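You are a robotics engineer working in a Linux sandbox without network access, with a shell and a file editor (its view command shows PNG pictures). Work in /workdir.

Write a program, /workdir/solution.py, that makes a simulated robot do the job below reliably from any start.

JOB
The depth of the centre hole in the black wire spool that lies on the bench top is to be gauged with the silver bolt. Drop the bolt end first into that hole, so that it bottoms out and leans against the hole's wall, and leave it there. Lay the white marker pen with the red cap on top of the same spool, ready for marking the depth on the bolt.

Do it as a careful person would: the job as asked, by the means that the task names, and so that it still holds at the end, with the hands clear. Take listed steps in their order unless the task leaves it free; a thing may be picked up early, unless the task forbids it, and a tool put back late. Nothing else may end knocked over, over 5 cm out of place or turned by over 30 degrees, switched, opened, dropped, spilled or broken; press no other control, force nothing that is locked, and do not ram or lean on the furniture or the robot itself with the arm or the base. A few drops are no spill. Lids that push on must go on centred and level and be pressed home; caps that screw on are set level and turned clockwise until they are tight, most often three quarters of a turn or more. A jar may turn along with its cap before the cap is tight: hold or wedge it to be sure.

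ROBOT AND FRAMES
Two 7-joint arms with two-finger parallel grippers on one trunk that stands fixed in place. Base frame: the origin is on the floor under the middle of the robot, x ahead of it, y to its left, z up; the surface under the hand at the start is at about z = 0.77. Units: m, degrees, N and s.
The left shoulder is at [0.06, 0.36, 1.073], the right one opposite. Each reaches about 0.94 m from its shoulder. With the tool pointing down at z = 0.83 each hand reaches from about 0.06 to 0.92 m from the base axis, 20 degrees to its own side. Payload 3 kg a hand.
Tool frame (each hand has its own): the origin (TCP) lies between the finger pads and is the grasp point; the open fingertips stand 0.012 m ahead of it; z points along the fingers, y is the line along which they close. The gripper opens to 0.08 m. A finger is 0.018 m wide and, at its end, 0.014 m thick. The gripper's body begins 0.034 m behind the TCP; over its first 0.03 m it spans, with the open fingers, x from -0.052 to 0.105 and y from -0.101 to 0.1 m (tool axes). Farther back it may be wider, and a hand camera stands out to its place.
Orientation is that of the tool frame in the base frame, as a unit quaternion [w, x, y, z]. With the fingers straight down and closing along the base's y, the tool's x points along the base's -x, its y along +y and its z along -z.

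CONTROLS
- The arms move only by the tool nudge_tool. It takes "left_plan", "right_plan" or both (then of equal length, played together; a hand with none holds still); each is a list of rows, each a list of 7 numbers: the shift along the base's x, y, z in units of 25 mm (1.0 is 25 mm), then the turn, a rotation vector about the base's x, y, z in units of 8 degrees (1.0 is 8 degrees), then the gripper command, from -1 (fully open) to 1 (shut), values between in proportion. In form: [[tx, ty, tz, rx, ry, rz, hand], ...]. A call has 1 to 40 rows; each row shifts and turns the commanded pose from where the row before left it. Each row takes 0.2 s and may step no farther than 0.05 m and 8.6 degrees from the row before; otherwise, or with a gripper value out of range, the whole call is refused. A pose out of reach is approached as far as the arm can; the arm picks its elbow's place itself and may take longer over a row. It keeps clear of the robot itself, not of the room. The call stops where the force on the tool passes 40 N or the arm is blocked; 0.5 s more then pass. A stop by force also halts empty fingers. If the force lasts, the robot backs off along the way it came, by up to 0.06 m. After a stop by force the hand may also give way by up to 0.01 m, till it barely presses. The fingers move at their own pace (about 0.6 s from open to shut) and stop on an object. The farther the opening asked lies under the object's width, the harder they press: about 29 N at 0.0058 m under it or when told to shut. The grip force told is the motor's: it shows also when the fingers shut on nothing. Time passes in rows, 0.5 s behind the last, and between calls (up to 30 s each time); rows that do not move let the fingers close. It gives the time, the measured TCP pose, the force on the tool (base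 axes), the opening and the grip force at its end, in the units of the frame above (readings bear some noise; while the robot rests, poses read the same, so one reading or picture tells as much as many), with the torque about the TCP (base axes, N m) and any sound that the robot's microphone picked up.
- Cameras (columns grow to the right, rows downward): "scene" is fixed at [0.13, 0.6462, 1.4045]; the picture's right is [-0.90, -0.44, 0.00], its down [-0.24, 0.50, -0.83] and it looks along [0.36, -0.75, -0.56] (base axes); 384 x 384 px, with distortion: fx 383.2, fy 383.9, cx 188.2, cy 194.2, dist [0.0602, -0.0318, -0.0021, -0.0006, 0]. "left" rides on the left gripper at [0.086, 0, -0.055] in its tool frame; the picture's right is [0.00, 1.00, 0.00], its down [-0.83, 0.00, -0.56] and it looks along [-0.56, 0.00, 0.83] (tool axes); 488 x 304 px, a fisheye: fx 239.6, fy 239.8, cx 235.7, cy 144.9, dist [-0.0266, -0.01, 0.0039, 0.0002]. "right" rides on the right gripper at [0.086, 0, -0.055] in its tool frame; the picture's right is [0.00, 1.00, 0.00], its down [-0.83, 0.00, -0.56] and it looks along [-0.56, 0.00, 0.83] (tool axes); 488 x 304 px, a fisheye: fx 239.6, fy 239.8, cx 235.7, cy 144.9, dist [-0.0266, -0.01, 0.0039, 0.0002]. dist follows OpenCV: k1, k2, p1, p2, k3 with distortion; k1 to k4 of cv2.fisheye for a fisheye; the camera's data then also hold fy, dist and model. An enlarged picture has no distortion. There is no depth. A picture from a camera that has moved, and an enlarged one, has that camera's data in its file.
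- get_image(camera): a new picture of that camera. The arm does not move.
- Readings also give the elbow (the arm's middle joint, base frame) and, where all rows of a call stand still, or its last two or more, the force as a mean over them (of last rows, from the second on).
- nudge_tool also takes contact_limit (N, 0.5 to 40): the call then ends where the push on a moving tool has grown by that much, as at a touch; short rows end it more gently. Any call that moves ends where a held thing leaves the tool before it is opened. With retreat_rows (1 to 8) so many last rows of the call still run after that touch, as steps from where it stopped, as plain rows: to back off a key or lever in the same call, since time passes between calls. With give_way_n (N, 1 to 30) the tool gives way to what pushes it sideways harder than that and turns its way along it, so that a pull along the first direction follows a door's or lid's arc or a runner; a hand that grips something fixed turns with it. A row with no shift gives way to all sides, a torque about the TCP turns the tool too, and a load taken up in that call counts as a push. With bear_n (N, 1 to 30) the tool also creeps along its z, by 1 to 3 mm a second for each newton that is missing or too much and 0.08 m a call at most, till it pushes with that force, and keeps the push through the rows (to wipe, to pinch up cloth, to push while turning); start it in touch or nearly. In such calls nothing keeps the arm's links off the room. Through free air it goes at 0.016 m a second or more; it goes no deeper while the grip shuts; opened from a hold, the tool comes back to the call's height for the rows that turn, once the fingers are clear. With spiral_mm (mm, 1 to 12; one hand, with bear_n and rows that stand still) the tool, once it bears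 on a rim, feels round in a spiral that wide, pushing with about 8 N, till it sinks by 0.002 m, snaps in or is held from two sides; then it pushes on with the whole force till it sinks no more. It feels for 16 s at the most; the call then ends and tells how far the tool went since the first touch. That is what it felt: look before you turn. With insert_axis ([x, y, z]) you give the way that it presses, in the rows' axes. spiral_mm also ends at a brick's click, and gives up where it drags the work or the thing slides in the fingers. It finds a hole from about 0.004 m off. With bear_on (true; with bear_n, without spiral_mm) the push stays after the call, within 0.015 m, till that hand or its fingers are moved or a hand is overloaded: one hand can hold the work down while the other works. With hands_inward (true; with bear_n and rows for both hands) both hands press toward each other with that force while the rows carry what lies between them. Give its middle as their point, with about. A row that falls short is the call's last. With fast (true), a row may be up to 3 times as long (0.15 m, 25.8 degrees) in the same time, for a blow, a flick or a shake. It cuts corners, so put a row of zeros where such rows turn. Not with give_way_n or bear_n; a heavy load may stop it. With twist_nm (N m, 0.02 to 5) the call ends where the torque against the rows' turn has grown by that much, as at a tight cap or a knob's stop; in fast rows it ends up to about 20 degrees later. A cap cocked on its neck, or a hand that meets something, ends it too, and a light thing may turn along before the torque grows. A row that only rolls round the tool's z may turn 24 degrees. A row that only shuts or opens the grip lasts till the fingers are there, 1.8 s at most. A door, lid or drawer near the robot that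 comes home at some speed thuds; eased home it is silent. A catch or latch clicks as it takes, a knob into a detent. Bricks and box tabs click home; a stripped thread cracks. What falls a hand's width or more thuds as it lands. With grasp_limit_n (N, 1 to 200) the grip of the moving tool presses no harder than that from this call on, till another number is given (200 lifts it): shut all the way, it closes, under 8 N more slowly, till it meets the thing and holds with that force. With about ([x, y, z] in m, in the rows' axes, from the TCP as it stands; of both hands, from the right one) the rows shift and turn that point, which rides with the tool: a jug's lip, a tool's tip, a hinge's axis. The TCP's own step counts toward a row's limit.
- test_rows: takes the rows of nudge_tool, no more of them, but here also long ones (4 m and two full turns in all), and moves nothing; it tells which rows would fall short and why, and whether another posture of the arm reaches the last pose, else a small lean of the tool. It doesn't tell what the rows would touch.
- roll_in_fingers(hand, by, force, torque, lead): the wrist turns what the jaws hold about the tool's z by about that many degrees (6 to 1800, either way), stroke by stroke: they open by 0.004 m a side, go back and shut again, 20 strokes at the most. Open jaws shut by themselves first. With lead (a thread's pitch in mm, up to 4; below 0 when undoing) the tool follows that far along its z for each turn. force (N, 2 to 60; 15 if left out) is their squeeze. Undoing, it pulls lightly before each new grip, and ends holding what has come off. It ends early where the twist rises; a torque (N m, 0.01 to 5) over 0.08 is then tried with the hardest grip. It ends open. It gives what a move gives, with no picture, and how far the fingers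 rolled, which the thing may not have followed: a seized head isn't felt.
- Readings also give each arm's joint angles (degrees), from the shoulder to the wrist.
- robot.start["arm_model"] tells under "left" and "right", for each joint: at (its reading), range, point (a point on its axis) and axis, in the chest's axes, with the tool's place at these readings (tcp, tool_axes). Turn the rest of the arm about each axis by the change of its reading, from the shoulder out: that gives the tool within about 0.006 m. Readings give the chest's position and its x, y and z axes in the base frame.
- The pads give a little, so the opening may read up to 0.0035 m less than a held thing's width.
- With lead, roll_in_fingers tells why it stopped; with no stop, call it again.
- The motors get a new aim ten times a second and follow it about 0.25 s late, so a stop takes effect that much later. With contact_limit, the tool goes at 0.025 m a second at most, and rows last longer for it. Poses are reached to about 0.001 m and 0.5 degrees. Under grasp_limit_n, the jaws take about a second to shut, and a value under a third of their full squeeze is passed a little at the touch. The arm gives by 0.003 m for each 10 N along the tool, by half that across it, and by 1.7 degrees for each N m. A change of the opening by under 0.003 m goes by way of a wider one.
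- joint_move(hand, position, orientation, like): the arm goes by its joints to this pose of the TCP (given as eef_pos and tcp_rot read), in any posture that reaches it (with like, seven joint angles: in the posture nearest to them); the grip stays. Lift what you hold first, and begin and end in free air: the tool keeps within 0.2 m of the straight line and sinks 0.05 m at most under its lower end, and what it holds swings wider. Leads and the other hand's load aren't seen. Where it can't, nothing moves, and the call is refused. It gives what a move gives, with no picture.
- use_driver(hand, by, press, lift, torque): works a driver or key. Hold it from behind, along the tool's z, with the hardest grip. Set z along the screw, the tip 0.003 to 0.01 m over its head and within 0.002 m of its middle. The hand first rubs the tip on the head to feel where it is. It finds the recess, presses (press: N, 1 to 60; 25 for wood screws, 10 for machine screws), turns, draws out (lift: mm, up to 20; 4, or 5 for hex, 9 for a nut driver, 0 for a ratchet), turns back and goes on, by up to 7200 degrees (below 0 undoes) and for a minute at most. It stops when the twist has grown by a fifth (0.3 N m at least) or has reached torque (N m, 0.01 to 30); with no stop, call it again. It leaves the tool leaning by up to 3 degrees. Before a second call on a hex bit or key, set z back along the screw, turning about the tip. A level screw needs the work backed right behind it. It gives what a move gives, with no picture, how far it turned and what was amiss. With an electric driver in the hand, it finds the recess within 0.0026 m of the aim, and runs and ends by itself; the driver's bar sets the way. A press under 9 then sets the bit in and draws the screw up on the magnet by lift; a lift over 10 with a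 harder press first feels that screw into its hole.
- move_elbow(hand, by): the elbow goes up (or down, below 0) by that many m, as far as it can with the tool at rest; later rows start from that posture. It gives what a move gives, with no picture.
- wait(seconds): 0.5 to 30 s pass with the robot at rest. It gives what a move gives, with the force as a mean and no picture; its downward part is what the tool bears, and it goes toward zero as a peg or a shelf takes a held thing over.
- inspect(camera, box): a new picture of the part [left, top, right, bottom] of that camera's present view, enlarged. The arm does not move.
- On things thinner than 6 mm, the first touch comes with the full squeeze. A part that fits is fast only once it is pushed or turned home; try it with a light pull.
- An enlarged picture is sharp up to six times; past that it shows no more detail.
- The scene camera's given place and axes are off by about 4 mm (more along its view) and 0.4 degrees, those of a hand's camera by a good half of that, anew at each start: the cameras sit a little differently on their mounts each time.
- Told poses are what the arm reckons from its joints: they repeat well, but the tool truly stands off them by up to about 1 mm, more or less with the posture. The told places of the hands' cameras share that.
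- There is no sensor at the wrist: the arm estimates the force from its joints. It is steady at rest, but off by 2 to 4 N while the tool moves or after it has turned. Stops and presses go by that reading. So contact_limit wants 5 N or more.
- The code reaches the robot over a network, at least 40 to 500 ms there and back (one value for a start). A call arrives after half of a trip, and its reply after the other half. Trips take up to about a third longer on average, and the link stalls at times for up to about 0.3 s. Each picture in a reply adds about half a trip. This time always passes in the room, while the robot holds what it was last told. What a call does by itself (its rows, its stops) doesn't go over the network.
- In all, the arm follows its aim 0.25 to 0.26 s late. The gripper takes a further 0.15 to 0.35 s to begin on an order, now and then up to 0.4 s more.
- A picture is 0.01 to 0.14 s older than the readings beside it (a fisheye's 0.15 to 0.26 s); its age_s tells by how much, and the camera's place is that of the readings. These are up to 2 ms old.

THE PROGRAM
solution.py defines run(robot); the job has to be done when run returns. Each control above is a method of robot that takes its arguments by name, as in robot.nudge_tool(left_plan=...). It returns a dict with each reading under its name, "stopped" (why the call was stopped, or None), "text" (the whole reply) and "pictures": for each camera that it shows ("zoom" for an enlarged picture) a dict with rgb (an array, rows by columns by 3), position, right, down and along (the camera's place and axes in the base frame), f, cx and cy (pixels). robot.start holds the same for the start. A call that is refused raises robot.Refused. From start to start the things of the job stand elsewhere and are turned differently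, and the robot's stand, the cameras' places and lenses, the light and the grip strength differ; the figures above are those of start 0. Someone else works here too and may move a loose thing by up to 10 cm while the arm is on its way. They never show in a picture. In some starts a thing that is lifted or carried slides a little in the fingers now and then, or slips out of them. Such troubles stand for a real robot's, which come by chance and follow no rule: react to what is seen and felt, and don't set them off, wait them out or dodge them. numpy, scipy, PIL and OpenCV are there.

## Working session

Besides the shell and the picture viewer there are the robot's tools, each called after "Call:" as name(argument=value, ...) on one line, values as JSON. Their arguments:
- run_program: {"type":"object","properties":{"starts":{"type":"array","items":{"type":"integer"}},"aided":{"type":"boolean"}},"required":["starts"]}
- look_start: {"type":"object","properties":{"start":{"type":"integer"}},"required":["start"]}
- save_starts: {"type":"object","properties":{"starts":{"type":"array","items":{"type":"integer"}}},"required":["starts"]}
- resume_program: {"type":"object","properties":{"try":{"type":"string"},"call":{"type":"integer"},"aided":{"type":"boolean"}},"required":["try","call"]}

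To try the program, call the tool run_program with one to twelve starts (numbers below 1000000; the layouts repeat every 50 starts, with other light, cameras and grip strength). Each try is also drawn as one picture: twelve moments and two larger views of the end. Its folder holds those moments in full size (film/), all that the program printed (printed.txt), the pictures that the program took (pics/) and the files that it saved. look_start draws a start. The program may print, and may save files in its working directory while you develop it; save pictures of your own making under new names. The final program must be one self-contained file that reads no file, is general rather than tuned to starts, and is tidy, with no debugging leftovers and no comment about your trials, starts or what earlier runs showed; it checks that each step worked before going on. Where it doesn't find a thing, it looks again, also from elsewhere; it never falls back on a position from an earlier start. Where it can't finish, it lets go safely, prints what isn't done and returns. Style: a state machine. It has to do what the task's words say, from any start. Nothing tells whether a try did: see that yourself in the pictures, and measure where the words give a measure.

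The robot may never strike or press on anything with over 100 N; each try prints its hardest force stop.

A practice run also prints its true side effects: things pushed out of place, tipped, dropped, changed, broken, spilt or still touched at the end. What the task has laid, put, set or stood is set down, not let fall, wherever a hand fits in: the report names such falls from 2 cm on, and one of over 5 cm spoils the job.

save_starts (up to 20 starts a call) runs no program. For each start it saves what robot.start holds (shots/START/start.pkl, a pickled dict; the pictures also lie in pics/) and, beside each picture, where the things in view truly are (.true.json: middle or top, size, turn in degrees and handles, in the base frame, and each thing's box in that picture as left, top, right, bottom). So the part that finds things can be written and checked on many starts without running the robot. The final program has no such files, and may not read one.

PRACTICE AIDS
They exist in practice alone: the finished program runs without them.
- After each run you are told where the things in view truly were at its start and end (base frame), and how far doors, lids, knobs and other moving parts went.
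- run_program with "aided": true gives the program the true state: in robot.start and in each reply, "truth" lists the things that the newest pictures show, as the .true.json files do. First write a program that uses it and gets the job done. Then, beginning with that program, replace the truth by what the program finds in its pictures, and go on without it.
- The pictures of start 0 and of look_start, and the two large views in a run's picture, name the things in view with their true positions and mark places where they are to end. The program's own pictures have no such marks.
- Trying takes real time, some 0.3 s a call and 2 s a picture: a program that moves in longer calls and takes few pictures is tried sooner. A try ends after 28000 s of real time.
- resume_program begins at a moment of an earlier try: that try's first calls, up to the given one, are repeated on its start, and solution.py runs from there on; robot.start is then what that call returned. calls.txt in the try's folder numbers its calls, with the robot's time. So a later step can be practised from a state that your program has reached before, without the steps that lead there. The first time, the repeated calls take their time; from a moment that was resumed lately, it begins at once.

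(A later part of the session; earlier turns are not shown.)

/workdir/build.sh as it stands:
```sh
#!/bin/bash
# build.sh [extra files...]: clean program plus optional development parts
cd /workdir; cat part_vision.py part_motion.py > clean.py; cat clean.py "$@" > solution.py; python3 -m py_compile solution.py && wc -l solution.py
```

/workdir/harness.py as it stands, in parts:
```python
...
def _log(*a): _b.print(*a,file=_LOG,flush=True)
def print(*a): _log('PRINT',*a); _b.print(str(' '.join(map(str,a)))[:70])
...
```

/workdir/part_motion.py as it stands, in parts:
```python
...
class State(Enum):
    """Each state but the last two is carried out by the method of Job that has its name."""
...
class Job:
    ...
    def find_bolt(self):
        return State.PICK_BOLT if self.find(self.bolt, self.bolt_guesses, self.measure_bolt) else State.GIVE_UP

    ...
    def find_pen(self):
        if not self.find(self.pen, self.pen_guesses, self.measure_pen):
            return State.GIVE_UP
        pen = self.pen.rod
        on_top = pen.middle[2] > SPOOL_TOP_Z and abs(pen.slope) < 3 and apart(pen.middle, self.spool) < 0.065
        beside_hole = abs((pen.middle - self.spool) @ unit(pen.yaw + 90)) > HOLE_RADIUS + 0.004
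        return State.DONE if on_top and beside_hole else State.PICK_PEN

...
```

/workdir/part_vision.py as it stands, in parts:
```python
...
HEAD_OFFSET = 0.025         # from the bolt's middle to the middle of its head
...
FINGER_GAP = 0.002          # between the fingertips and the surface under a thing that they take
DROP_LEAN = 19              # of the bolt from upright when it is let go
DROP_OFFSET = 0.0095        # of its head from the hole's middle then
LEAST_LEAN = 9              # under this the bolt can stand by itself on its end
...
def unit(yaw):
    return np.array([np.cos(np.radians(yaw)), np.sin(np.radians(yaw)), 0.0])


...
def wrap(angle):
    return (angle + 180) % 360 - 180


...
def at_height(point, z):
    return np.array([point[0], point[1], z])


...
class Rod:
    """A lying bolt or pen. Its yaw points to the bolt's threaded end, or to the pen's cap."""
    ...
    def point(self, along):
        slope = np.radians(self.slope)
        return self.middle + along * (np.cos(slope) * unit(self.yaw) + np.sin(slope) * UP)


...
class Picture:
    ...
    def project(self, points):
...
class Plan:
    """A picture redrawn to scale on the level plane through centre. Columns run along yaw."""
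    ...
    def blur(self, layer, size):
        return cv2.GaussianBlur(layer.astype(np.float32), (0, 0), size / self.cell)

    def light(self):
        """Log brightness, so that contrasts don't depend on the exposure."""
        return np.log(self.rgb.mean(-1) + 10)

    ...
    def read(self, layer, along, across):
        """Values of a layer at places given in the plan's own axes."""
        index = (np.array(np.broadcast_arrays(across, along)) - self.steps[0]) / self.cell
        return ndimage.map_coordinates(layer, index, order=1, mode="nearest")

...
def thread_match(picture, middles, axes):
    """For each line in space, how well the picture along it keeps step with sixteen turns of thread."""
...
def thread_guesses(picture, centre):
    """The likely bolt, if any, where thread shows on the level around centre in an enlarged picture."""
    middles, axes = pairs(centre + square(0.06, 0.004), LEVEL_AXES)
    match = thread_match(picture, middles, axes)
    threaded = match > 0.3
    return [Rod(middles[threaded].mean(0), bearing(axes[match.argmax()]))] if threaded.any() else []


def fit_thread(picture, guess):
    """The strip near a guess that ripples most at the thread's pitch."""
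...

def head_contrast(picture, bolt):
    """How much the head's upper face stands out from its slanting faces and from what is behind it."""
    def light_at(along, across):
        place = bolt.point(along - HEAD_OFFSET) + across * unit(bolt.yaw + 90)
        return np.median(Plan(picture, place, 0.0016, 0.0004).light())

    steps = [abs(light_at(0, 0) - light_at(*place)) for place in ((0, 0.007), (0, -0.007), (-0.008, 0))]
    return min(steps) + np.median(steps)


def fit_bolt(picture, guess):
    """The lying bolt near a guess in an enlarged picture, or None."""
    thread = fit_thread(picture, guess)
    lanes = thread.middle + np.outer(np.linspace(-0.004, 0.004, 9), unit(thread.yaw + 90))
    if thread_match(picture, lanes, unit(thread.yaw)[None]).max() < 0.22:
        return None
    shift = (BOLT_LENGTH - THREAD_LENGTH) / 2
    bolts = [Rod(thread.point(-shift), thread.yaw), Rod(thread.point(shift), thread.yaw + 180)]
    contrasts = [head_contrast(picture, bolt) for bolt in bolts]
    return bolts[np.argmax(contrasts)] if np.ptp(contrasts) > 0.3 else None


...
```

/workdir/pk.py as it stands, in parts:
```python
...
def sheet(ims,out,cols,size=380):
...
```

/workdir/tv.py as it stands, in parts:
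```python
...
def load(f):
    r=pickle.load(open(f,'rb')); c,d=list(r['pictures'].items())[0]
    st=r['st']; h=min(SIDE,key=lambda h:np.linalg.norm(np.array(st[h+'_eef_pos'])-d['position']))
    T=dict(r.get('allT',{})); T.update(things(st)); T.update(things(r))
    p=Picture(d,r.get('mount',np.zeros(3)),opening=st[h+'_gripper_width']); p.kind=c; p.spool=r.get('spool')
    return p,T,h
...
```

```bash
cd /workdir && cat part_motion.py
```

```text
# ---------------------------------------------------------------- grips

@dataclass(frozen=True)
class Grip:
    """One way to hold a rod. Of the grips that are possible, the one of least cost is used."""
    along: float            # where on the rod the fingers close
    width: float            # how thick it is there
    turn: float             # the tool's yaw from the rod's
    pitch: float
    roll: float = 0.0
    skew: float = 0.0       # further yaw, which the closing fingers pass on to the rod
    cost: float = 0.0

    @property
    def opening(self):
        return self.width + 0.014 + 0.018 * np.tan(np.radians(abs(self.skew)))

    def pose(self, rod):
        """The tool's pose on a rod, as deep as the fingers can go when the rod lies on a surface."""
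        height = frame((0, self.pitch, self.roll))[2]
        lowest = (np.vstack(finger_blocks(self.opening)) @ height).min()
        depth = (FINGER_GAP - lowest - AXIS_HEIGHT) / -height[2]
        pitch = self.pitch - rod.slope * np.cos(np.radians(self.turn))
        pose = Pose(rod.point(self.along), (rod.yaw + self.turn + self.skew, pitch, self.roll))
        return pose.shifted(-depth * pose.axes[:, 2])

    def clears(self, rod, spool):
        hand = self.pose(rod).hand(self.opening)
        floor = np.where(apart(hand, spool) < SPOOL_RADIUS + 0.004, SPOOL_TOP_Z, BENCH_Z)
        return np.all(hand[:, 2] > floor + 0.001)


# These lean the fingers toward the threaded end, so that the hand stays above the hole.
HEAD_GRIPS = [Grip(0.003 - HEAD_OFFSET, 0.018, turn, pitch, cost=cost)
              for turn, pitch, cost in ((0, -15, 0), (180, 28, 0), (0, -8, 1), (180, 18, 1))]

# These only serve to bring an awkwardly placed bolt into the open.
SPARE_GRIPS = [Grip(0.0, width, turn, pitch, skew=skew, cost=5 + abs(pitch - 3) / 12 + abs(skew) / 15)
               for width, turns, skews in ((0.009, (0, 180), (0, 20, -20, 40, -40)), (0.057, (90, -90), (0,)))
               for turn, pitch, skew in itertools.product(turns, (0, 15, -15, 28, -25), skews)]

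PEN_GRIPS = [Grip(along, 0.017, turn, pitch, roll, cost=abs(along) / 0.015 + abs(pitch) / 10 + abs(roll) / 5)
             for along, turn, pitch, roll in itertools.product(
                 (0, -0.02, -0.045, 0.045), (0, 180), (0, 10, -10, 25), (0, 5, -5, 10, -10))]


@dataclass
class Thing:
    """What tells the bolt and the pen apart while they are looked for and picked up."""
    name: str
    length: float
    side: int               # of the bench, where the search begins
    grips: list
    lies_at: Callable
    rod: Rod = None         # as it was found last
    stayed: bool = False    # whether it was found twice in one place
    last_place: np.ndarray = None


def drop_pose(grip, hole, yaw):
    """The pose, at that yaw, that holds the bolt slanting into the hole as deep as the hand allows."""
    bolt = Rod(np.zeros(3), yaw - grip.turn, DROP_LEAN - 90)
    bolt.middle = hole - DROP_OFFSET * unit(bolt.yaw) - bolt.point(-HEAD_OFFSET)
    pose = grip.pose(bolt)
    return pose.raised(hole[2] + 0.003 - pose.hand(grip.opening)[:, 2].min())


# ---------------------------------------------------------------- arms

class Hindered(Exception):
    """A move was stopped or is out of reach, or the held thing was lost."""


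class Arm:
    def __init__(self, robot, name):
        self.robot, self.name, self.side = robot, name, SIDE[name]
        self.mirror = np.array([1, self.side, 1])
        self.lens = robot.start["pictures"][name]
        self.mount_error = np.zeros(3)
        self.opening = FULL_OPENING
        self.loaded = False
        self.note(robot.start)

    def note(self, reply):
        w, x, y, z = reply[f"{self.name}_tcp_rot"]
        turn = Rotation.from_quat([x, y, z, w]) * Rotation.from_matrix(FINGERS_DOWN)
        yaw, roll, pitch = turn.as_euler("ZXY", degrees=True)
        self.pose = Pose(reply[f"{self.name}_eef_pos"], (yaw, pitch, roll))
        self.width = reply[f"{self.name}_gripper_width"]

    def heading(self, place):
        return bearing(place - SHOULDER * self.mirror)

    def easy_yaw(self, place):
        """The yaw that leaves the wrist in the middle of its range."""
        return self.heading(place) - 45 * self.side

    def unwound(self, pose):
        """A pose's angles with the yaw counted so that the wrist never turns through its stop."""
        easy = self.easy_yaw(pose.place)
        return np.array([easy + wrap(pose.angles[0] - easy), *pose.angles[1:]])

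    def strain(self, pose):
        """A cost that rises steeply as the arm is stretched or folded, or the wrist wound up."""
        reach, axis = pose.place - SHOULDER * self.mirror, pose.axes[:, 2]
        span = np.hypot(reach @ axis - WRIST_BEHIND, np.linalg.norm(np.cross(reach, axis)) - WRIST_ASIDE)
        turn = abs(wrap(pose.angles[0] - self.easy_yaw(pose.place))) / 135
        return ((span - 0.46) / 0.2) ** 8 + turn ** 8 + turn / 2

    def rows(self, way, step, turn_step):
        rows = []
        for start, end in zip([self.pose, *way], way):
            shift, first, last = end.place - start.place, self.unwound(start), self.unwound(end)
            count = 1 + int(max(np.linalg.norm(shift) / step, np.linalg.norm(last - first) / turn_step))
            frames = [frame(angles) for angles in np.linspace(first, last, count + 1)]
            for before, after in zip(frames, frames[1:]):
                turn = Rotation.from_matrix(after @ before.T).as_rotvec(degrees=True)
                rows.append(np.r_[shift / count / 0.025, turn / 8, 1 - 2 * self.opening / FULL_OPENING].tolist())
        return rows

    def play(self, way, step, **limits):
        """Go through some poses and come to rest. Returns why the arm was stopped, or None."""
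        rows = self.rows([*way, way[-1], way[-1]], step, 7.5)
        for first in range(0, len(rows), 40):
            reply = self.robot.nudge_tool(**{f"{self.name}_plan": rows[first:first + 40]}, **limits)
            self.note(reply)
            if self.loaded and self.width < 0.004:
                self.loaded = False
                raise Hindered("the held thing slipped out")
            if reply["stopped"]:
                return reply["stopped"]
        return None

    def move(self, *way):
        near_machines = margin(way[-1].place) < 0.09
        stopped = self.play(way, 0.03, **({"contact_limit": 20} if near_machines else {}))
        if stopped or np.linalg.norm(self.pose.place - way[-1].place) > 0.006:
            raise Hindered(stopped or "the arm fell short")

    def feel(self, pose):
        """Creep toward a pose till something is touched. Returns whether it was."""
        return self.play([pose], 0.001, contact_limit=7) is not None

    def route(self, pose):
        """The way to a pose that passes above the things on the bench."""
        return [self.pose.above(TRAVEL_Z), pose.above(TRAVEL_Z), pose]

    def travel(self, pose):
        self.move(*self.route(pose))

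    def choose(self, options):
        """Of some (cost, pose, ...) options, the cheapest one in reach, without its cost."""
        for _, pose, *rest in sorted(options, key=lambda option: option[0] + self.strain(option[1]))[:20]:
            rows = self.rows(self.route(pose), 0.08, 20)
            if "every row is in reach" in self.robot.test_rows(**{f"{self.name}_plan": rows})["text"]:
                return (pose, *rest) if rest else pose
        raise Hindered("no fitting pose is in reach")

    def withdraw(self):
        """Rise clear of things. Empty fingers then open wide, out of the camera's view."""
        if self.pose.place[2] < TRAVEL_Z:
            self.move(self.pose.above(TRAVEL_Z))
        if not self.loaded:
            self.opening = FULL_OPENING

    def park(self):
        self.withdraw()
        self.travel(Pose(PARKING_PLACE * self.mirror, (0, 0, 0)))

    def grasp(self, width):
        """Shut the fingers. Returns whether they hold something of that width."""
        self.opening = 0.0
        self.play([self.pose], 0.03)
        self.loaded = abs(self.width - width) < 0.004
        return self.loaded

    def release(self, opening):
        self.opening, self.loaded = opening, False
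        self.play([self.pose], 0.03)

    def look_down(self, point, distance, yaw=0):
        """Bring the camera straight above a point, as near to that yaw as is easy."""
        self.withdraw()
        self.travel(self.choose([(abs(turn) / 60, view_pose(point, distance, yaw + turn))
                                 for turn in range(-180, 180, 30)]))

    def picture(self):
        return Picture(self.robot.get_image(camera=self.name)["pictures"][self.name], self.mount_error, self.width)

    def zoom(self, point, radius):
        """An enlarged picture of what is within that radius of a point."""
        right, down, along = CAMERA_AXES @ self.pose.axes.T
        eye = self.pose.place + self.pose.axes @ CAMERA_PLACE
        view = Picture(dict(self.lens, position=eye, right=right, down=down, along=along), self.mount_error)
        size = np.array(self.lens["rgb"].shape[1::-1])
        half = min(size.min() / 2, self.lens["f"] * radius / np.linalg.norm(point - eye))
        middle = np.clip(view.project(point), half, size - half)
        reply = self.robot.inspect(camera=self.name, box=[int(v) for v in (*(middle - half), *(middle + half))])
        return Picture(reply["pictures"]["zoom"], self.mount_error, self.width)


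# ---------------------------------------------------------------- the job

class State(Enum):
    """Each state but the last two is carried out by the method of Job that has its name."""
    FIND_SPOOL = auto()
    CHECK_HOLE = auto()
    FIND_BOLT = auto()
    PICK_BOLT = auto()
    FREE_BOLT = auto()
    DROP_BOLT = auto()
    TIP_BOLT = auto()
    FIND_PEN = auto()
    PICK_PEN = auto()
    LAY_PEN = auto()
    SHOVE = auto()
    RECOVER = auto()
    DONE = auto()
    GIVE_UP = auto()


class Job:
    """After every action the spool is looked at again, and what shows there decides the next step."""

    def __init__(self, robot):
        self.robot = robot
        self.arms = {name: Arm(robot, name) for name in SIDE}
        self.arm = self.arms["right"]   # the arm that is not parked
        self.bolt = Thing("bolt", BOLT_LENGTH, 1, HEAD_GRIPS + SPARE_GRIPS, bolt_lies_at)
        self.pen = Thing("pen", PEN_LENGTH, -1, PEN_GRIPS, pen_lies_at)
        self.thing = self.bolt          # the one being worked on
        self.grip = None
        self.misses = Counter()         # by grip
        self.spool = None               # the middle of its top
        self.spool_view = None          # from straight above
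        self.head = None                # of the bolt, while it is in the hole
        self.bolt_leans = False

    def run(self):
        state, visits = State.FIND_SPOOL, Counter()
        while state not in (State.DONE, State.GIVE_UP) and visits[state] < MOST_VISITS:
            visits[state] += 1
            state = self.attempt(getattr(self, state.name.lower()))
        if state is State.DONE:
            print("Done: the bolt leans in the hole and the pen lies on the spool.")
        else:
            self.attempt(self.recover)
            if not self.bolt_leans:
                print("Not done: the bolt is not seen to lean in the hole.")
            print("Not done: the pen is not seen to lie on the spool.")
        self.attempt(self.arm.park)

    def attempt(self, step):
        try:
            return step()
        except (Hindered, self.robot.Refused) as why:
            print(f"{step.__name__}: {why}")
            return State.RECOVER

    # Looking.

    def use_arm_for(self, point):
        """Work with the arm on a point's side, with the other out of its way. Both reach the spool."""
        wanted = self.arms["left" if point[1] > 0 else "right"]
        at_spool = self.spool is not None and apart(point, self.spool) < SPOOL_RADIUS
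        if wanted is not self.arm and not at_spool and not self.arm.loaded:
            self.arm.park()
            self.arm = wanted

    def look_down(self, point, distance, yaw=0):
        self.use_arm_for(point)
        self.arm.look_down(point, distance, yaw)

    def search(self, last_place, side):
        """Wide pictures: from above the last known place, then from all over the bench."""
        if last_place is not None:
            self.look_down(at_height(last_place, BENCH_Z), 0.34)
            yield self.arm.picture()
        for way, (x, y) in itertools.product((side, -side), SEARCH_SPOTS):
            self.look_down(np.array([x, y * way, BENCH_Z]), 0.41)
            yield self.arm.picture()

    def circle_hole(self):
        """Slanted pictures of the hole from three sides. They fix its place and the camera's on its mount."""
        arm, pictures, terms, middles = self.arm, [], [], []
        for turn in (120, 0, -120):
            arm.travel(view_pose(self.spool, 0.16, arm.easy_yaw(self.spool) + turn * arm.side, slant=34))
            picture = arm.zoom(self.spool, 0.04)
            hole = fit_hole(picture, self.spool)
            if hole is None:
                raise Hindered("the spool's hole is not where it was")
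            middle, radius = hole
            pictures.append(picture)
            terms.append(np.c_[np.eye(3)[:, :2], -picture.tool_axes])
            middles.append(picture.eye + (middle - picture.eye) * HOLE_RADIUS / radius - SPOOL_TOP_Z * UP)
        fit = np.linalg.lstsq(np.vstack(terms), np.concatenate(middles), rcond=None)[0]
        self.spool = at_height(fit, SPOOL_TOP_Z)
        arm.mount_error = arm.mount_error + fit[2:]
        return [Picture(picture.data, arm.mount_error, arm.width) for picture in pictures]

    def find(self, thing, guesses, measure):
        """Search for a thing and measure each likely one from close by. Returns whether it was found."""
        self.thing = thing
        for count, picture in enumerate(self.search(thing.last_place, thing.side)):
            for guess in guesses(picture):
                self.use_arm_for(guess.middle)
                if not self.arm.mount_error.any():
                    self.circle_hole()
                rod = measure(guess, -45 * (count % 3) * self.arm.side)
                if rod is not None:
                    thing.stayed = thing.rod is not None and apart(rod.middle, thing.rod.middle) < 0.002
                    thing.rod, thing.last_place = rod, rod.middle
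                    return True
        print(f"The {thing.name} is nowhere to be seen.")
        return False

    def bolt_guesses(self, picture):
        """Bright bars first. On a bright ground only the thread tells, which takes enlarged pictures."""
        yield from rod_guesses(picture, bolt_likeness, self.spool)
        below = at_height(picture.eye, BENCH_Z)
        self.look_down(below, 0.3)
        for tile in np.vstack([self.spool + square(0.045, 0.1), below + square(0.09, 0.1)]) + AXIS_HEIGHT * UP:
            if apart(tile, below) < 0.15:
                yield from thread_guesses(self.arm.zoom(tile, 0.06), tile)

    def pen_guesses(self, picture):
        return rod_guesses(picture, pen_likeness, self.spool)

    def measure_bolt(self, guess, yaw):
        self.look_down(guess.middle, 0.2, yaw)
        return fit_bolt(self.arm.zoom(guess.middle, 0.05), guess)

    def measure_pen(self, guess, yaw):
        self.look_down(guess.middle, 0.22, yaw)
        arm = self.arm
        first = arm.zoom(guess.middle, 0.11)
        arm.move(arm.choose([(0, arm.pose.shifted(way * arm.pose.axes[:, 1])) for way in (0.07, -0.07)]))
        return fit_pen([first, arm.zoom(guess.middle, 0.11)], guess)

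    # Handling.

    def pick(self):
        """Grasp the thing being worked on. Returns None once it is held, or else the state to go to."""
        arm, thing = self.arm, self.thing
        grips = [grip for grip in thing.grips if grip.clears(thing.rod, self.spool)]
        if not grips:
            return State.SHOVE
        pose, self.grip = arm.choose([(grip.cost + 3 * self.misses[grip], grip.pose(thing.rod), grip)
                                      for grip in grips])
        arm.opening = self.grip.opening
        arm.travel(pose.raised(HOVER))
        if not (thing.stayed or thing.lies_at(arm.picture(), thing.rod)):
            print(f"The {thing.name} has moved.")
            return State.FIND_BOLT if thing is self.bolt else State.FIND_PEN
        if arm.feel(pose):
            arm.move(arm.pose.raised(0.001))
        if arm.pose.place[2] < pose.place[2] + 0.007 and arm.grasp(self.grip.width):
            return None
        self.misses[self.grip] += 1
        raise Hindered("the grasp missed")

    def hover_over_spool(self, pose):
        """Carry the held thing to a pose. Returns whether the spool still stands where it was."""
        self.arm.travel(pose)
        hole = fit_hole(self.arm.picture(), self.spool)
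        if hole is not None and apart(hole[0], self.spool) < 0.008:
            return True
        for picture in self.search(None, self.arm.side):
            for guess in spool_guesses(picture):
                hole = fit_hole(self.arm.zoom(guess, 0.06), guess)
                if hole is None:
                    continue
                if apart(hole[0], self.spool) > 0.005:
                    self.spool = hole[0]
                    return False
                self.arm.travel(pose)
                return True
        raise Hindered("the spool is nowhere to be seen")

    def set_down(self, pose):
        """Lower the held thing till it bears on what is under it, and let go."""
        arm = self.arm
        arm.travel(pose.raised(HOVER))
        if arm.feel(pose.raised(-0.001)) and arm.pose.place[2] > pose.place[2] + 0.008:
            arm.feel(pose)
        arm.release(self.grip.opening - 0.004)
        self.thing.last_place = pose.place

    def lay_on_spool(self, ring, cost):
        """Lay the held thing beside the hole, on the side of least cost. Returns whether it is there."""
        arm, options = self.arm, []
        for side, turn in itertools.product(range(0, 360, 15), (90, -90)):
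            rod = Rod(self.spool + ring * unit(side) + AXIS_HEIGHT * UP, side + turn)
            pose = replace(self.grip, skew=0).pose(rod)
            way = abs(arm.unwound(pose) - arm.unwound(arm.pose))[0] / 90 + apart(pose.place, arm.pose.place) / 0.2
            options.append((cost(rod.middle) + way, pose))
        pose = arm.choose(options)
        if not self.hover_over_spool(pose.above(TRAVEL_Z)):
            return False
        self.set_down(pose)
        return True

    # The states. Each returns the next one.

    def find_spool(self):
        for picture in self.search(self.spool, self.bolt.side):
            for guess in spool_guesses(picture):
                self.arm.look_down(guess, 0.22)
                self.spool_view = self.arm.zoom(guess, SPOOL_RADIUS)
                hole = fit_hole(self.spool_view, guess)
                if hole is not None:
                    self.spool = hole[0]
                    return State.CHECK_HOLE
        print("The spool is nowhere to be seen.")
        return State.GIVE_UP

    def check_hole(self):
        pictures = self.circle_hole()
        bolt = bolt_at_hole(pictures, self.spool)
        lies_across = bolt is not None and bolt.slope > -30
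        self.bolt_leans = bolt is not None and not lies_across and 90 + bolt.slope > LEAST_LEAN
        if self.bolt_leans:
            self.head = bolt.point(-HEAD_OFFSET)
            return State.FIND_PEN
        self.head = None if lies_across else upright_head(pictures, self.spool)
        return State.FIND_BOLT if self.head is None else State.TIP_BOLT

    def find_bolt(self):
        return State.PICK_BOLT if self.find(self.bolt, self.bolt_guesses, self.measure_bolt) else State.GIVE_UP

    def pick_bolt(self):
        return self.pick() or (State.DROP_BOLT if self.grip in HEAD_GRIPS else State.FREE_BOLT)

    def free_bolt(self):
        """Lay the bolt on a dark part of the spool's top, where nothing keeps the hand from its head."""
        def brightness(place):
            return 20 * Plan(self.spool_view, place, 0.04, 0.002).light().mean()

        return State.FIND_BOLT if self.lay_on_spool(BOLT_RING, brightness) else State.FREE_BOLT

    def drop_bolt(self):
        arm = self.arm
        turns = (100, 80, 60, -100) if self.grip.turn == 0 else (-50, -80, 0, 50)
        pose = arm.choose([(3 * rank, drop_pose(self.grip, self.spool, arm.heading(self.spool) + turn * arm.side))
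                           for rank, turn in enumerate(turns)])
        entry = pose.raised(THREAD_LENGTH)
        if not self.hover_over_spool(entry.shifted(0.015 * UP - 0.05 * unit(bearing(pose.axes[:, 2])))):
            return State.DROP_BOLT
        arm.move(entry.raised(0.015), entry)
        if arm.feel(pose) and arm.pose.place[2] > pose.place[2] + 0.012:
            raise Hindered("the bolt does not go into the hole")
        arm.release(self.grip.opening + 0.004)
        return State.FIND_SPOOL

    def tip_bolt(self):
        """Skim the spool's top with the shut fingers, to push an upright bolt over against the far wall."""
        arm, outward = self.arm, bearing(self.head - self.spool)
        start = at_height(self.head + 0.032 * unit(outward), SPOOL_TOP_Z + FINGER_TIP)
        pose = arm.choose([(0, Pose(start, (outward + turn, 0, 0))) for turn in (0, 180)])
        arm.opening = 0.0
        arm.travel(pose.raised(HOVER))
        arm.feel(pose.raised(-0.006))
        arm.move(arm.pose.raised(0.0008))
        arm.feel(arm.pose.shifted(-0.029 * unit(outward)))
        return State.FIND_SPOOL

    def find_pen(self):
        if not self.find(self.pen, self.pen_guesses, self.measure_pen):
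            return State.GIVE_UP
        pen = self.pen.rod
        on_top = pen.middle[2] > SPOOL_TOP_Z and abs(pen.slope) < 3 and apart(pen.middle, self.spool) < 0.065
        beside_hole = abs((pen.middle - self.spool) @ unit(pen.yaw + 90)) > HOLE_RADIUS + 0.004
        return State.DONE if on_top and beside_hole else State.PICK_PEN

    def pick_pen(self):
        return self.pick() or State.LAY_PEN

    def lay_pen(self):
        def nearness_to_bolt(place):
            return 100 * (apart(place, self.head) < PEN_RING + 0.002)

        return State.FIND_SPOOL if self.lay_on_spool(PEN_RING, nearness_to_bolt) else State.LAY_PEN

    def shove(self):
        """Push a thing that lies too near the spool for any grip along its length, rather away from the robot."""
        arm, found, length, options = self.arm, self.thing.rod, self.thing.length, []
        for end, turn, pitch, aside in itertools.product((1, -1), (90, -90), (0, 30), (0, 0.007)):
            rod = Rod(found.middle + aside * unit(bearing(found.middle - self.spool)), found.yaw)
            holds = [Grip(end * along, 0, turn, pitch) for along in (length / 2 + 0.028, length / 10 + 0.022)]
            if all(hold.clears(rod, self.spool) for hold in holds):
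                cost = pitch / 30 + aside / 0.007 + 3 * end * unit(rod.yaw)[0]
                options.append((cost, *(hold.pose(rod) for hold in holds), holds[0]))
        first, last, self.grip = arm.choose(options)
        arm.opening = self.grip.opening
        arm.travel(first.raised(HOVER))
        if not arm.feel(first):
            arm.feel(last)
        return State.FIND_SPOOL

    def recover(self):
        """Put back what is still held, empty the hand and begin with a fresh look."""
        if self.arm.loaded:
            self.set_down(self.grip.pose(self.thing.rod))
        elif self.grip is not None:
            self.arm.release(self.grip.opening)
        return State.FIND_SPOOL


def run(robot):
    Job(robot).run()
```

```bash
cd /workdir && cat harness.py tv.py pk.py x_place.py x_upright.py; ls runs/011_start7 | head -100; ls runs/011_start7 | wc -l
```

```text
# ---- development harness
import pickle as _pk, builtins as _b, traceback as _tb
_LOG=open('log.txt','w')
def _log(*a): _b.print(*a,file=_LOG,flush=True)
def print(*a): _log('PRINT',*a); _b.print(str(' '.join(map(str,a)))[:70])
_bah=bolt_at_hole
def bolt_at_hole(*a):
    global thread_match
    M=[]; old=thread_match
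    def thread_match(*x): M.append(old(*x)); return M[-1]
    r=_bah(*a); thread_match=old
    _log('LEAN',f"{round(90+r.slope) if r else ''}@{np.linalg.norm(M,axis=0).max():.2f}")
    return r
class _Rec:
    def __init__(s,r):
        s.r=r; s.Refused=r.Refused; s.start=r.start; s.st=r.start; s.T={}; s.n=0; s.state='start'; s.truth(r.start); s.job=None
    def truth(s,r):
        t=r.get('truth') or []
        for x in (t['things'] if isinstance(t,dict) else t): s.T[x['name']]=x
    def tr(s): return ' '.join(f"{n[:4]}{s.T[n]['centre']}y{s.T[n].get('yaw')}t{s.T[n].get('tilt')}" for n in('bolt','marker pen','welding wire spool') if n in s.T)
    def nudge_tool(s,**k):
        r=s.r.nudge_tool(**k); s.st=r; s.truth(r); h='left' if 'left_plan' in k else 'right'
        _log('  mv',r['clock'],h[0],len(k[h+'_plan']),'feel' if 'contact_limit' in k else '',r[h+'_eef_pos'],'w',r[h+'_gripper_width'],'F',r[h+'_contact_force'],[round(v) for v in r[h+'_joint angles']],(r['stopped'] or '')[:90],'|',s.tr())
        return r
    def test_rows(s,**k):
        r=s.r.test_rows(**k)
        if 'every row is in reach' not in r['text']: _log('  test',r['text'][:200])
        return r
    def keep(s,r):
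        s.truth(r); s.n+=1; j=s.job
        d=dict(r,st={k:v for k,v in s.st.items() if k!='pictures'},mount=j.arm.mount_error,spool=j.spool,allT=dict(s.T))
        _pk.dump(d,open(f'{s.n:03d}_{s.state}.pkl','wb')); _log('  pic',s.n,list(r['pictures'])[0]); return r
    def get_image(s,**k): return s.keep(s.r.get_image(**k))
    def inspect(s,**k): return s.keep(s.r.inspect(**k))
def run(robot):
    rec=_Rec(robot); job=Job(rec); rec.job=job; old=job.attempt
    def attempt(step):
        rec.state=step.__name__; _log('STATE',step.__name__); nxt=old(step); n=step.__name__; T=rec.T; x=''
        if n in('find_bolt','find_pen') and job.thing.rod is not None:
            t=T.get('bolt' if n=='find_bolt' else 'marker pen'); r=job.thing.rod; x=f"rod {r.middle.round(4)} {r.yaw:.1f} {r.slope:.1f}"
            if t: e=(r.middle-t['centre'])*1e3; x+=f" ERR along {e@unit(t['yaw']):.1f} across {e@unit(t['yaw']+90):.1f} z {e[2]:.1f} yaw {wrap(r.yaw-t['yaw']):.1f}"
        if n=='check_hole':
            x=f"spool {job.spool.round(4)} mount {(job.arm.mount_error*1e3).round(1)} head {None if job.head is None else round(apart(job.head,job.spool)*1e3,1)}"
            if 'bolt' in T and 'welding wire spool' in T: x+=f" ERR {((job.spool-T['welding wire spool']['centre'])[:2]*1e3).round(1)} rc {apart(T['bolt']['centre'],T['welding wire spool']['centre'])*1e3:.1f} z {T['bolt']['centre'][2]}"
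        if n.startswith('pick'): x=str(job.grip)
        _log('=>',n,getattr(nxt,'name',None),x); return nxt
    job.attempt=attempt
    if '_prelude' in globals(): _prelude(job,rec)
    try: job.run()
    except Exception: _log(_tb.format_exc()); raise
import sys,glob,pickle,json,time
from clean import *
import clean as V
from pk import sheet
def things(r):
    t=r.get('truth') or []
    return {x['name']:x for x in (t['things'] if isinstance(t,dict) else t)}
def load(f):
    r=pickle.load(open(f,'rb')); c,d=list(r['pictures'].items())[0]
    st=r['st']; h=min(SIDE,key=lambda h:np.linalg.norm(np.array(st[h+'_eef_pos'])-d['position']))
    T=dict(r.get('allT',{})); T.update(things(st)); T.update(things(r))
    p=Picture(d,r.get('mount',np.zeros(3)),opening=st[h+'_gripper_width']); p.kind=c; p.spool=r.get('spool')
    return p,T,h
SP='welding wire spool'
def spy():
    old=Plan.peaks; L=[]
    def peaks(s,score,least,count):
        c=old(s,score,least,count); L.append([(round(float(score[k]),2),s.points[k]) for k in old(s,score,-9,3)]); return c
    Plan.peaks=peaks; return L
import sys,pickle,numpy as np,cv2
from PIL import Image
def load(f):
    r=pickle.load(open(f,'rb')); return r,list(r['pictures'].values())[0]
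def sheet(ims,out,cols,size=380):
    T=[]
    for im,name in ims:
        s=size/max(im.shape[:2]); im=cv2.resize(np.ascontiguousarray(im),None,fx=s,fy=s,interpolation=cv2.INTER_AREA)
        if im.ndim==2: im=np.dstack([im]*3)
        cv2.putText(im,name,(3,12),0,.42,(255,255,0)); T.append(im)
    h=max(t.shape[0] for t in T); M=np.zeros(((len(T)+cols-1)//cols*h,cols*size,3),np.uint8)
    for k,t in enumerate(T): M[k//cols*h:k//cols*h+t.shape[0],k%cols*size:k%cols*size+t.shape[1]]=t
    Image.fromarray(M).save(out)
if __name__=='__main__':
    sheet([(load(f)[1]['rgb'],f[5:-4]) for f in sys.argv[4:]],sys.argv[1],int(sys.argv[2]),int(sys.argv[3]))


def _prelude(job,rec):
    """Put a thing in an awkward place with the robot itself, then let the program carry on."""
    p0=np.array(rec.T['welding wire spool']['centre']); b0=np.array(rec.T['bolt']['centre']) if 'bolt' in rec.T else None
    kind=min(_KINDS,key=lambda k:apart(_KINDS[k],b0)); _log('KIND',kind); _b.print('KIND',kind)
    for s in(job.find_spool,job.check_hole): job.attempt(s)
    S=job.spool; pen=kind.startswith('pen'); th=job.pen if pen else job.bolt; G=th.grips
    for i in range(8):
        if not pen: th.grips=SPARE_GRIPS
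        job.attempt(job.find_pen if pen else job.find_bolt); job.attempt(job.pick_pen if pen else job.pick_bolt); th.grips=G
        arm=job.arm
        if not arm.loaded: job.recover(); continue
        g=job.grip; r=th.rod; out=bearing(r.middle-S); low=at_height(S,.779)
        try:
            if kind=='label': job.lay_on_spool(.062,lambda p:-50*Plan(job.spool_view,p,.02,.002).light().mean())
            elif kind=='plate': job.set_down(g.pose(Rod(at_height(rec.T['aluminium test plate']['centre'],.785),r.yaw)))
            elif kind=='across': job.set_down(g.pose(Rod(S+.009*UP+.012*unit(r.yaw+90),r.yaw)))
            elif kind=='penprop':
                y=min((out,out+180),key=lambda y:arm.strain(g.pose(Rod(r.middle,y)))); sl=-32 if y==out else 32
                p=g.pose(Rod(at_height(S+.134*unit(out),.8145),y,sl)); arm.travel(p.raised(.04)); arm.feel(p); arm.release(.03)
            elif kind in('penside','boltside'):
                t=90 if pen else 118
                y=min((out+t,out+t+180),key=lambda y:arm.strain(g.pose(Rod(r.middle,y))))
                job.set_down(g.pose(Rod(low+.215*unit(out),y))); arm.withdraw()
                h=Grip(0,0.02 if pen else .004,0,30)
                if arm.strain(h.pose(Rod(low+.2*unit(out),out)))>4: h=replace(h,turn=180,pitch=-27)
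                arm.opening=h.opening; arm.travel(h.pose(Rod(low+.25*unit(out),out)).raised(.003)); arm.play([h.pose(Rod(low+(.127 if pen else .118)*unit(out),out))],.004,contact_limit=8)
            break
        except Hindered as e: _log('prelude',e); job.recover()
    _log('=> PLACED x',rec.tr())
_KINDS={'label':(.495,.348),'plate':(.58,.248),'across':(.477,.295),'penprop':(.589,.243),'penside':(.523,.202),'boltside':(.439,.268)}
DROP_LEAN=1; DROP_OFFSET=float(np.random.default_rng().choice([0.0,.008,.013]))
def _prelude(job,rec):
    job.find_pen=lambda:State.DONE
    job.find_pen.__name__='stub'
    _log('OFFSET',DROP_OFFSET)
    n=[0]
    def lean(*a): n[0]+=1; return 0 if n[0]==1 else 20
    globals()['bolt_lean']=lean
001_find_spool.pkl
002_find_spool.pkl
003_check_hole.pkl
004_check_hole.pkl
005_check_hole.pkl
006_find_bolt.pkl
007_find_bolt.pkl
008_pick_bolt.pkl
009_find_spool.pkl
010_find_spool.pkl
011_check_hole.pkl
012_check_hole.pkl
013_check_hole.pkl
014_find_bolt.pkl
015_find_bolt.pkl
016_find_bolt.pkl
017_find_bolt.pkl
018_find_bolt.pkl
019_find_bolt.pkl
020_find_bolt.pkl
021_find_bolt.pkl
022_find_bolt.pkl
023_find_bolt.pkl
024_find_bolt.pkl
025_find_bolt.pkl
026_find_bolt.pkl
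027_find_bolt.pkl
028_find_bolt.pkl
029_find_bolt.pkl
030_find_bolt.pkl
031_find_bolt.pkl
032_find_bolt.pkl
033_find_bolt.pkl
034_find_bolt.pkl
035_find_bolt.pkl
036_find_bolt.pkl
037_find_bolt.pkl
038_find_bolt.pkl
039_find_bolt.pkl
040_find_bolt.pkl
041_find_bolt.pkl
042_find_bolt.pkl
043_find_bolt.pkl
044_find_bolt.pkl
045_find_bolt.pkl
046_find_bolt.pkl
047_find_bolt.pkl
048_find_bolt.pkl
049_find_bolt.pkl
050_find_bolt.pkl
051_find_bolt.pkl
052_find_bolt.pkl
053_find_bolt.pkl
054_find_bolt.pkl
055_find_bolt.pkl
056_find_bolt.pkl
057_find_bolt.pkl
058_find_bolt.pkl
059_find_bolt.pkl
060_find_bolt.pkl
061_find_bolt.pkl
062_find_bolt.pkl
063_find_bolt.pkl
064_find_bolt.pkl
065_find_bolt.pkl
066_find_bolt.pkl
067_find_bolt.pkl
068_find_bolt.pkl
069_find_bolt.pkl
070_find_bolt.pkl
071_find_bolt.pkl
072_find_bolt.pkl
073_find_bolt.pkl
074_find_bolt.pkl
075_find_bolt.pkl
076_find_bolt.pkl
077_find_bolt.pkl
078_find_bolt.pkl
079_find_bolt.pkl
080_find_bolt.pkl
081_find_bolt.pkl
082_find_bolt.pkl
083_find_bolt.pkl
084_find_bolt.pkl
085_find_bolt.pkl
086_find_bolt.pkl
087_find_bolt.pkl
088_find_bolt.pkl
089_find_bolt.pkl
090_find_bolt.pkl
091_find_bolt.pkl
092_find_bolt.pkl
093_find_bolt.pkl
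094_find_bolt.pkl
095_find_bolt.pkl
096_find_bolt.pkl
097_find_bolt.pkl
098_find_bolt.pkl
099_find_bolt.pkl
100_find_bolt.pkl
166
```

```bash
cd /workdir && cat > t13.py <<'E'
from tv import *
ims=[]
for f in sorted(glob.glob('runs/011_start7/*find_bolt.pkl'))[2:]:
    p,T,h=load(f); b=T['bolt']; c=np.array(b['centre']); px=p.project(c); H,W=p.data['rgb'].shape[:2]
    if p.kind=='zoom' and 0.15*W<px[0]<0.85*W and .15*H<px[1]<.85*H:
        m=thread_match(p,c[None]+np.outer(np.linspace(-.004,.004,9),unit(b['yaw']+90)),unit(b['yaw'])[None]).max()
        g=thread_guesses(p,at_height(c,.779)); r=fit_bolt(p,Rod(at_height(c,.779),b['yaw']))
        print(f[-18:],h,(W,H),round(np.linalg.norm(c-p.eye),3),c,b['yaw'],round(m,2),g,r)
        ims.append((p.data['rgb'],f[-18:]))
sheet(ims[:8],'o.png',4,300)
E
python3 t13.py
```

```text
/020_find_bolt.pkl left (488, 488) 0.277 [0.68  0.224 0.785] 121.0 0.55 [Rod(middle=array([0.67777126, 0.22734311, 0.779     ]), yaw=np.float64(119.99999999999999), slope=0.0)] Rod(middle=array([0.67929197, 0.22509027, 0.779     ]), yaw=123.0, slope=0.0)
/021_find_bolt.pkl left (488, 488) 0.186 [0.68  0.224 0.785] 121.0 0.53 [Rod(middle=array([0.676926  , 0.22821252, 0.779     ]), yaw=np.float64(119.99999999999999), slope=0.0)] None
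/052_find_bolt.pkl left (488, 488) 0.187 [0.68  0.224 0.785] 121.0 0.53 [Rod(middle=array([0.67679345, 0.22795763, 0.779     ]), yaw=np.float64(130.0), slope=0.0)] None
/053_find_bolt.pkl left (488, 488) 0.187 [0.68  0.224 0.785] 121.0 0.5 [Rod(middle=array([0.67602716, 0.2289236 , 0.779     ]), yaw=np.float64(130.0), slope=0.0)] None
/054_find_bolt.pkl left (488, 488) 0.186 [0.68  0.224 0.785] 121.0 0.53 [Rod(middle=array([0.67677419, 0.22823562, 0.779     ]), yaw=np.float64(130.0), slope=0.0)] None
/069_find_bolt.pkl left (488, 488) 0.187 [0.68  0.224 0.785] 121.0 0.57 [Rod(middle=array([0.67659824, 0.22810557, 0.779     ]), yaw=np.float64(119.99999999999999), slope=0.0)] None
```

View /workdir/o.png

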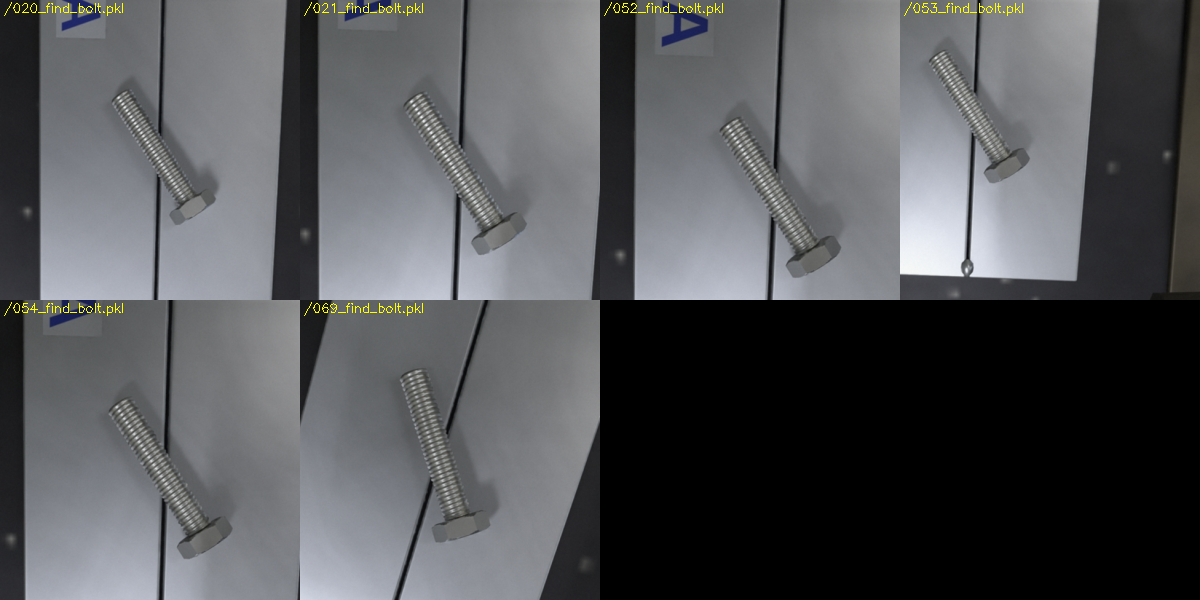

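```bash
cd /workdir && cat t9.py; ls runs | sed 's/_.*//' | uniq -c; nproc
```

```text
from tv import *
ims=[]
for f in sys.argv[1:]:
    p,T,h=load('runs/'+f+'_find_bolt.pkl'); t=T['bolt']; plan=Plan(p,np.array(t['centre']),.04,.00012,t['yaw']); ims.append((plan.rgb[abs(plan.steps)<.016].astype(np.uint8),f))
sheet(ims,'m1.png',2,660)
      1 004
      1 005
      2 006
     12 007
      2 008
     12 009
      7 010
      6 011
2
```

```bash
cd /workdir && cat > t14.py <<'E'
from tv import *
D=[]
for f in sorted(glob.glob('runs/*/*find_bolt.pkl')):
    try: p,T,h=load(f)
    except Exception as e: continue
    if 'bolt' not in T or p.kind!='zoom': continue
    b=T['bolt']; c=np.array(b['centre']); px=p.project(c); H,W=p.data['rgb'].shape[:2]
    if 0.3*W<px[0]<0.7*W and .3*H<px[1]<.7*H and np.linalg.norm(c-p.eye)<.24:
        z=.779 if c[2]<.8 else .834
        th=fit_thread(p,Rod(at_height(c,z),b['yaw']+7))
        D.append((f,p,th,b))
pickle.dump(D,open('bolts.pkl','wb')); print(len(D))
E
python3 t14.py
cat > t15.py <<'E'
from tv import *
D=pickle.load(open('bolts.pkl','rb'))
def outline(picture,bolt):
    plan=Plan(picture,bolt.point(-HEAD_OFFSET),0.014,0.0002,bolt.yaw)
    dy,dx=np.gradient(plan.blur(plan.light(),0.0003))
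    edge=np.hypot(dx,dy)
    out=[]
    for s in (1,-1):
        wing=plan.read(edge,np.linspace(-0.0055,0.0055,56)[:,None],s*np.linspace(0.0065,0.008,6))
        out.append(np.percentile(wing,85))
    return out
def outline2(picture,bolt):
    plan=Plan(picture,bolt.point(-HEAD_OFFSET),0.014,0.0002,bolt.yaw)
    dy,dx=np.gradient(plan.blur(plan.light(),0.0003))
    # ridges along the axis
    r=abs(np.median(plan.read(dy,np.linspace(-0.002,0.002,11)[:,None],np.linspace(-0.011,0.011,111)),axis=0))
    return r[:55].sum(),r[55:].sum()
for f,p,th,b in D:
    s=.0035; B=[Rod(th.point(-s),th.yaw),Rod(th.point(s),th.yaw+180)]
    print(f[5:-14].ljust(16),np.round([head_contrast(p,x) for x in B],2),np.round([min(outline(p,x)) for x in B],3),np.round([min(outline2(p,x)) for x in B],2))
E
python3 t15.py
```

```text
64
008_start0/007   [2.24 0.58] [0.072 0.005] [1.8  0.32]
008_start0/010   [2.47 0.1 ] [0.054 0.005] [1.62 0.17]
008_start7/007   [2.02 0.08] [0.022 0.029] [1.23 0.15]
008_start7/010   [2.02 0.05] [0.033 0.004] [1.17 0.07]
009_start0/007   [2.19 0.43] [0.057 0.004] [1.74 0.22]
009_start0/010   [2.12 0.45] [0.056 0.003] [1.56 0.25]
009_start1/007   [2.07 0.01] [0.051 0.007] [1.43 0.14]
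009_start15/007  [2.29 0.06] [0.047 0.006] [1.64 0.08]
009_start15/013  [2.4  0.07] [0.039 0.005] [1.77 0.09]
009_start21/007  [1.98 0.03] [0.011 0.007] [1.11 0.05]
009_start21/011  [2.29 0.05] [0.021 0.004] [1.5  0.07]
009_start21/019  [2.32 0.33] [0.024 0.004] [1.47 0.18]
009_start21/027  [2.54 0.39] [0.019 0.003] [1.51 0.08]
009_start28/007  [1.9  0.04] [0.04  0.006] [1.56 0.08]
009_start28/018  [1.55 0.17] [0.022 0.006] [0.85 0.09]
009_start29/007  [1.74 0.07] [0.019 0.005] [1.07 0.09]
009_start29/015  [1.51 0.08] [0.03  0.004] [1.01 0.1 ]
009_start29/022  [2.2  0.05] [0.03  0.005] [1.15 0.1 ]
009_start29/030  [2.04 0.05] [0.037 0.004] [1.19 0.06]
009_start29/034  [2.26 0.07] [0.032 0.003] [1.57 0.08]
009_start3/007   [1.74 0.09] [0.039 0.006] [1.28 0.1 ]
009_start31/007  [1.84 0.17] [0.022 0.006] [1.   0.16]
009_start31/015  [2.94 0.01] [0.053 0.004] [1.59 0.06]
009_start31/023  [1.93 0.04] [0.041 0.009] [1.47 0.12]
009_start31/032  [2.49 0.04] [0.023 0.027] [1.61 0.19]
009_start31/038  [1.28 0.13] [0.027 0.016] [0.84 0.21]
009_start43/007  [3.06 0.11] [0.025 0.007] [1.89 0.08]
009_start43/012  [2.25 0.06] [0.031 0.003] [1.53 0.08]
009_start47/007  [2.88 0.05] [0.042 0.004] [1.39 0.05]
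009_start49/007  [1.99 0.04] [0.028 0.003] [1.11 0.05]
009_start49/010  [2.09 0.07] [0.033 0.003] [1.12 0.06]
009_start5/007   [1.87 0.09] [0.025 0.004] [1.14 0.08]
009_start5/010   [2.03 0.04] [0.029 0.005] [1.12 0.07]
010_start11/007  [2.95 0.05] [0.038 0.006] [1.81 0.09]
010_start11/010  [2.89 0.08] [0.046 0.006] [1.57 0.08]
010_start11/018  [2.37 0.76] [0.063 0.009] [1.73 0.47]
010_start11/026  [2.17 0.49] [0.054 0.009] [1.58 0.32]
010_start11/034  [2.31 0.01] [0.044 0.011] [1.73 0.14]
010_start14/007  [1.84 0.03] [0.026 0.003] [1.02 0.05]
010_start2/007   [1.93 0.47] [0.036 0.005] [1.3 0.3]
010_start4/007   [2.25 0.31] [0.04  0.004] [1.45 0.22]
010_start4/010   [2.2  0.46] [0.045 0.004] [1.59 0.29]
010_start6/007   [2.1  0.06] [0.025 0.005] [1.33 0.07]
010_start6/010   [2.12 0.05] [0.024 0.003] [1.22 0.04]
010_start8/007   [2.51 0.09] [0.041 0.007] [1.28 0.1 ]
010_start9/007   [2.26 0.05] [0.015 0.005] [1.18 0.06]
011_start14/019  [2.02 0.02] [0.023 0.003] [1.14 0.04]
011_start2/007   [1.93 0.42] [0.035 0.006] [1.32 0.3 ]
011_start2/016   [1.1  0.29] [0.098 0.021] [2.21 0.18]
011_start47/007  [2.92 0.05] [0.04  0.004] [1.39 0.05]
011_start47/015  [0.52 0.14] [0.126 0.01 ] [0.86 0.14]
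011_start47/022  [1.19 0.16] [0.035 0.011] [1.28 0.18]
011_start47/029  [2.57 0.02] [0.061 0.021] [1.88 0.43]
011_start47/036  [2.51 0.07] [0.016 0.009] [1.55 0.25]
011_start47/043  [2.34 0.04] [0.008 0.011] [1.31 0.21]
011_start7/007   [2.04 0.04] [0.025 0.029] [1.28 0.12]
011_start7/021   [0.19 0.03] [0.04  0.005] [0.39 0.05]
011_start7/052   [0.16 0.05] [0.036 0.005] [0.53 0.04]
011_start7/054   [0.14 0.04] [0.04  0.006] [0.33 0.05]
011_start7/069   [0.14 0.  ] [0.019 0.004] [0.22 0.04]
011_start8/007   [2.47 0.1 ] [0.046 0.006] [1.27 0.11]
011_start8/015   [1.82 0.07] [0.042 0.004] [1.23 0.06]
011_start9/019   [2.25 0.05] [0.016 0.004] [1.18 0.05]
011_start9/027   [2.27 0.01] [0.014 0.003] [1.26 0.05]
```

```bash
cd /workdir && python3 - <<'E'
s=open('part_vision.py').read()
a=s.index('def head_contrast'); b=s.index('def fit_bolt')
s=s[:a]+'''def head_edges(picture, bolt):
    """How strongly the lengthwise edges of a hexagon head show on both sides of the bolt's axis."""
    plan = Plan(picture, bolt.point(-HEAD_OFFSET), 0.011, 0.0002, bolt.yaw)
    band = plan.blur(plan.light(), 0.0003)[:, abs(plan.steps) < 0.002]
    steps = abs(np.median(np.diff(band, axis=0), axis=1))
    return steps.reshape(2, -1).sum(1).min()


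'''+s[b:]
s=s.replace('''    contrasts = [head_contrast(picture, bolt) for bolt in bolts]
    return bolts[np.argmax(contrasts)] if np.ptp(contrasts) > 0.3 else None
''','''    edges = [head_edges(picture, bolt) for bolt in bolts]
    return bolts[np.argmax(edges)] if max(edges) > 1.5 * min(edges) + 0.08 else None
''')
s=s.replace('DROP_LEAN = 19 ','DROP_LEAN = 20 ').replace('DROP_OFFSET = 0.0095','DROP_OFFSET = 0.0085')
open('part_vision.py','w').write(s)
E
cat > x_upright.py <<'E'
DROP_LEAN=1; DROP_OFFSET=float(np.random.default_rng().choice([0.0,.008,.013]))
def _prelude(job,rec):
    job.find_pen=lambda:State.DONE
    job.find_pen.__name__='stub'
    _log('=> OFFSET x',DROP_OFFSET)
E
./build.sh harness.py x_upright.py
cat > t15.py <<'E'
from tv import *
D=pickle.load(open('bolts.pkl','rb'))
R=[]
for f,p,th,b in D:
    c=np.array(b['centre']); r=fit_bolt(p,Rod(at_height(c,.779 if c[2]<.8 else .834),b['yaw']+186))
    R.append(None if r is None else round(float(wrap(r.yaw-b['yaw']))))
print(R)
E
python3 t15.py; cat lg.py
```

```text
1048 solution.py
[1, 1, 1, 1, 1, 1, 1, 2, 1, 1, 1, -3, 1, 0, 1, 2, 0, 0, 3, 4, 0, 1, 4, -3, 3, 3, 0, 0, 1, 2, 1, 1, 2, 1, 1, -4, -4, -4, 0, 1, 2, 1, 1, 1, 1, 1, 0, 1, 0, 1, 2, 2, 1, 1, 1, 1, 2, 2, 2, 2, 1, 1, 1, -2]
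import sys,glob,re
for d in sorted(glob.glob(f'runs/{sys.argv[1]}_*'),key=lambda s:int(s.split('start')[1])):
    o=d[9:]+': '
    for l in open(d+'/log.txt'):
        w=l.split()
        if not w: continue
        if w[0]=='=>':
            if w[1] in('find_bolt','find_pen') and 'ERR' in l: o+=f"{w[1][5:]}({','.join(w[-7::2])}) "
            elif w[1]=='check_hole': o+='H'+(l.split('head ')[1].split()[0])+(f"/rc{w[-3]}/z{w[-1]} " if 'rc' in l and 'None' not in l else ' ')
            elif w[1].startswith('pick') and w[2] not in('FIND_BOLT','FIND_PEN'): o+='G['+','.join(re.findall(r'=(-?[\d.]+)',l)[:6])+'] '
            elif w[1] not in('find_spool','park'): o+=w[1]+' '
        elif w[0]=='PRINT': o+='<'+l[6:50].strip()+'> '
        elif w[0]=='LEAN': o+='L'+w[1]+' '
        elif w[0]=='test': o+='t '
        elif 'stopped' in l: o+='STOP40 ' if '40 N' in l else 's '
        elif 'Error' in l: o+=l
    print(o)
```

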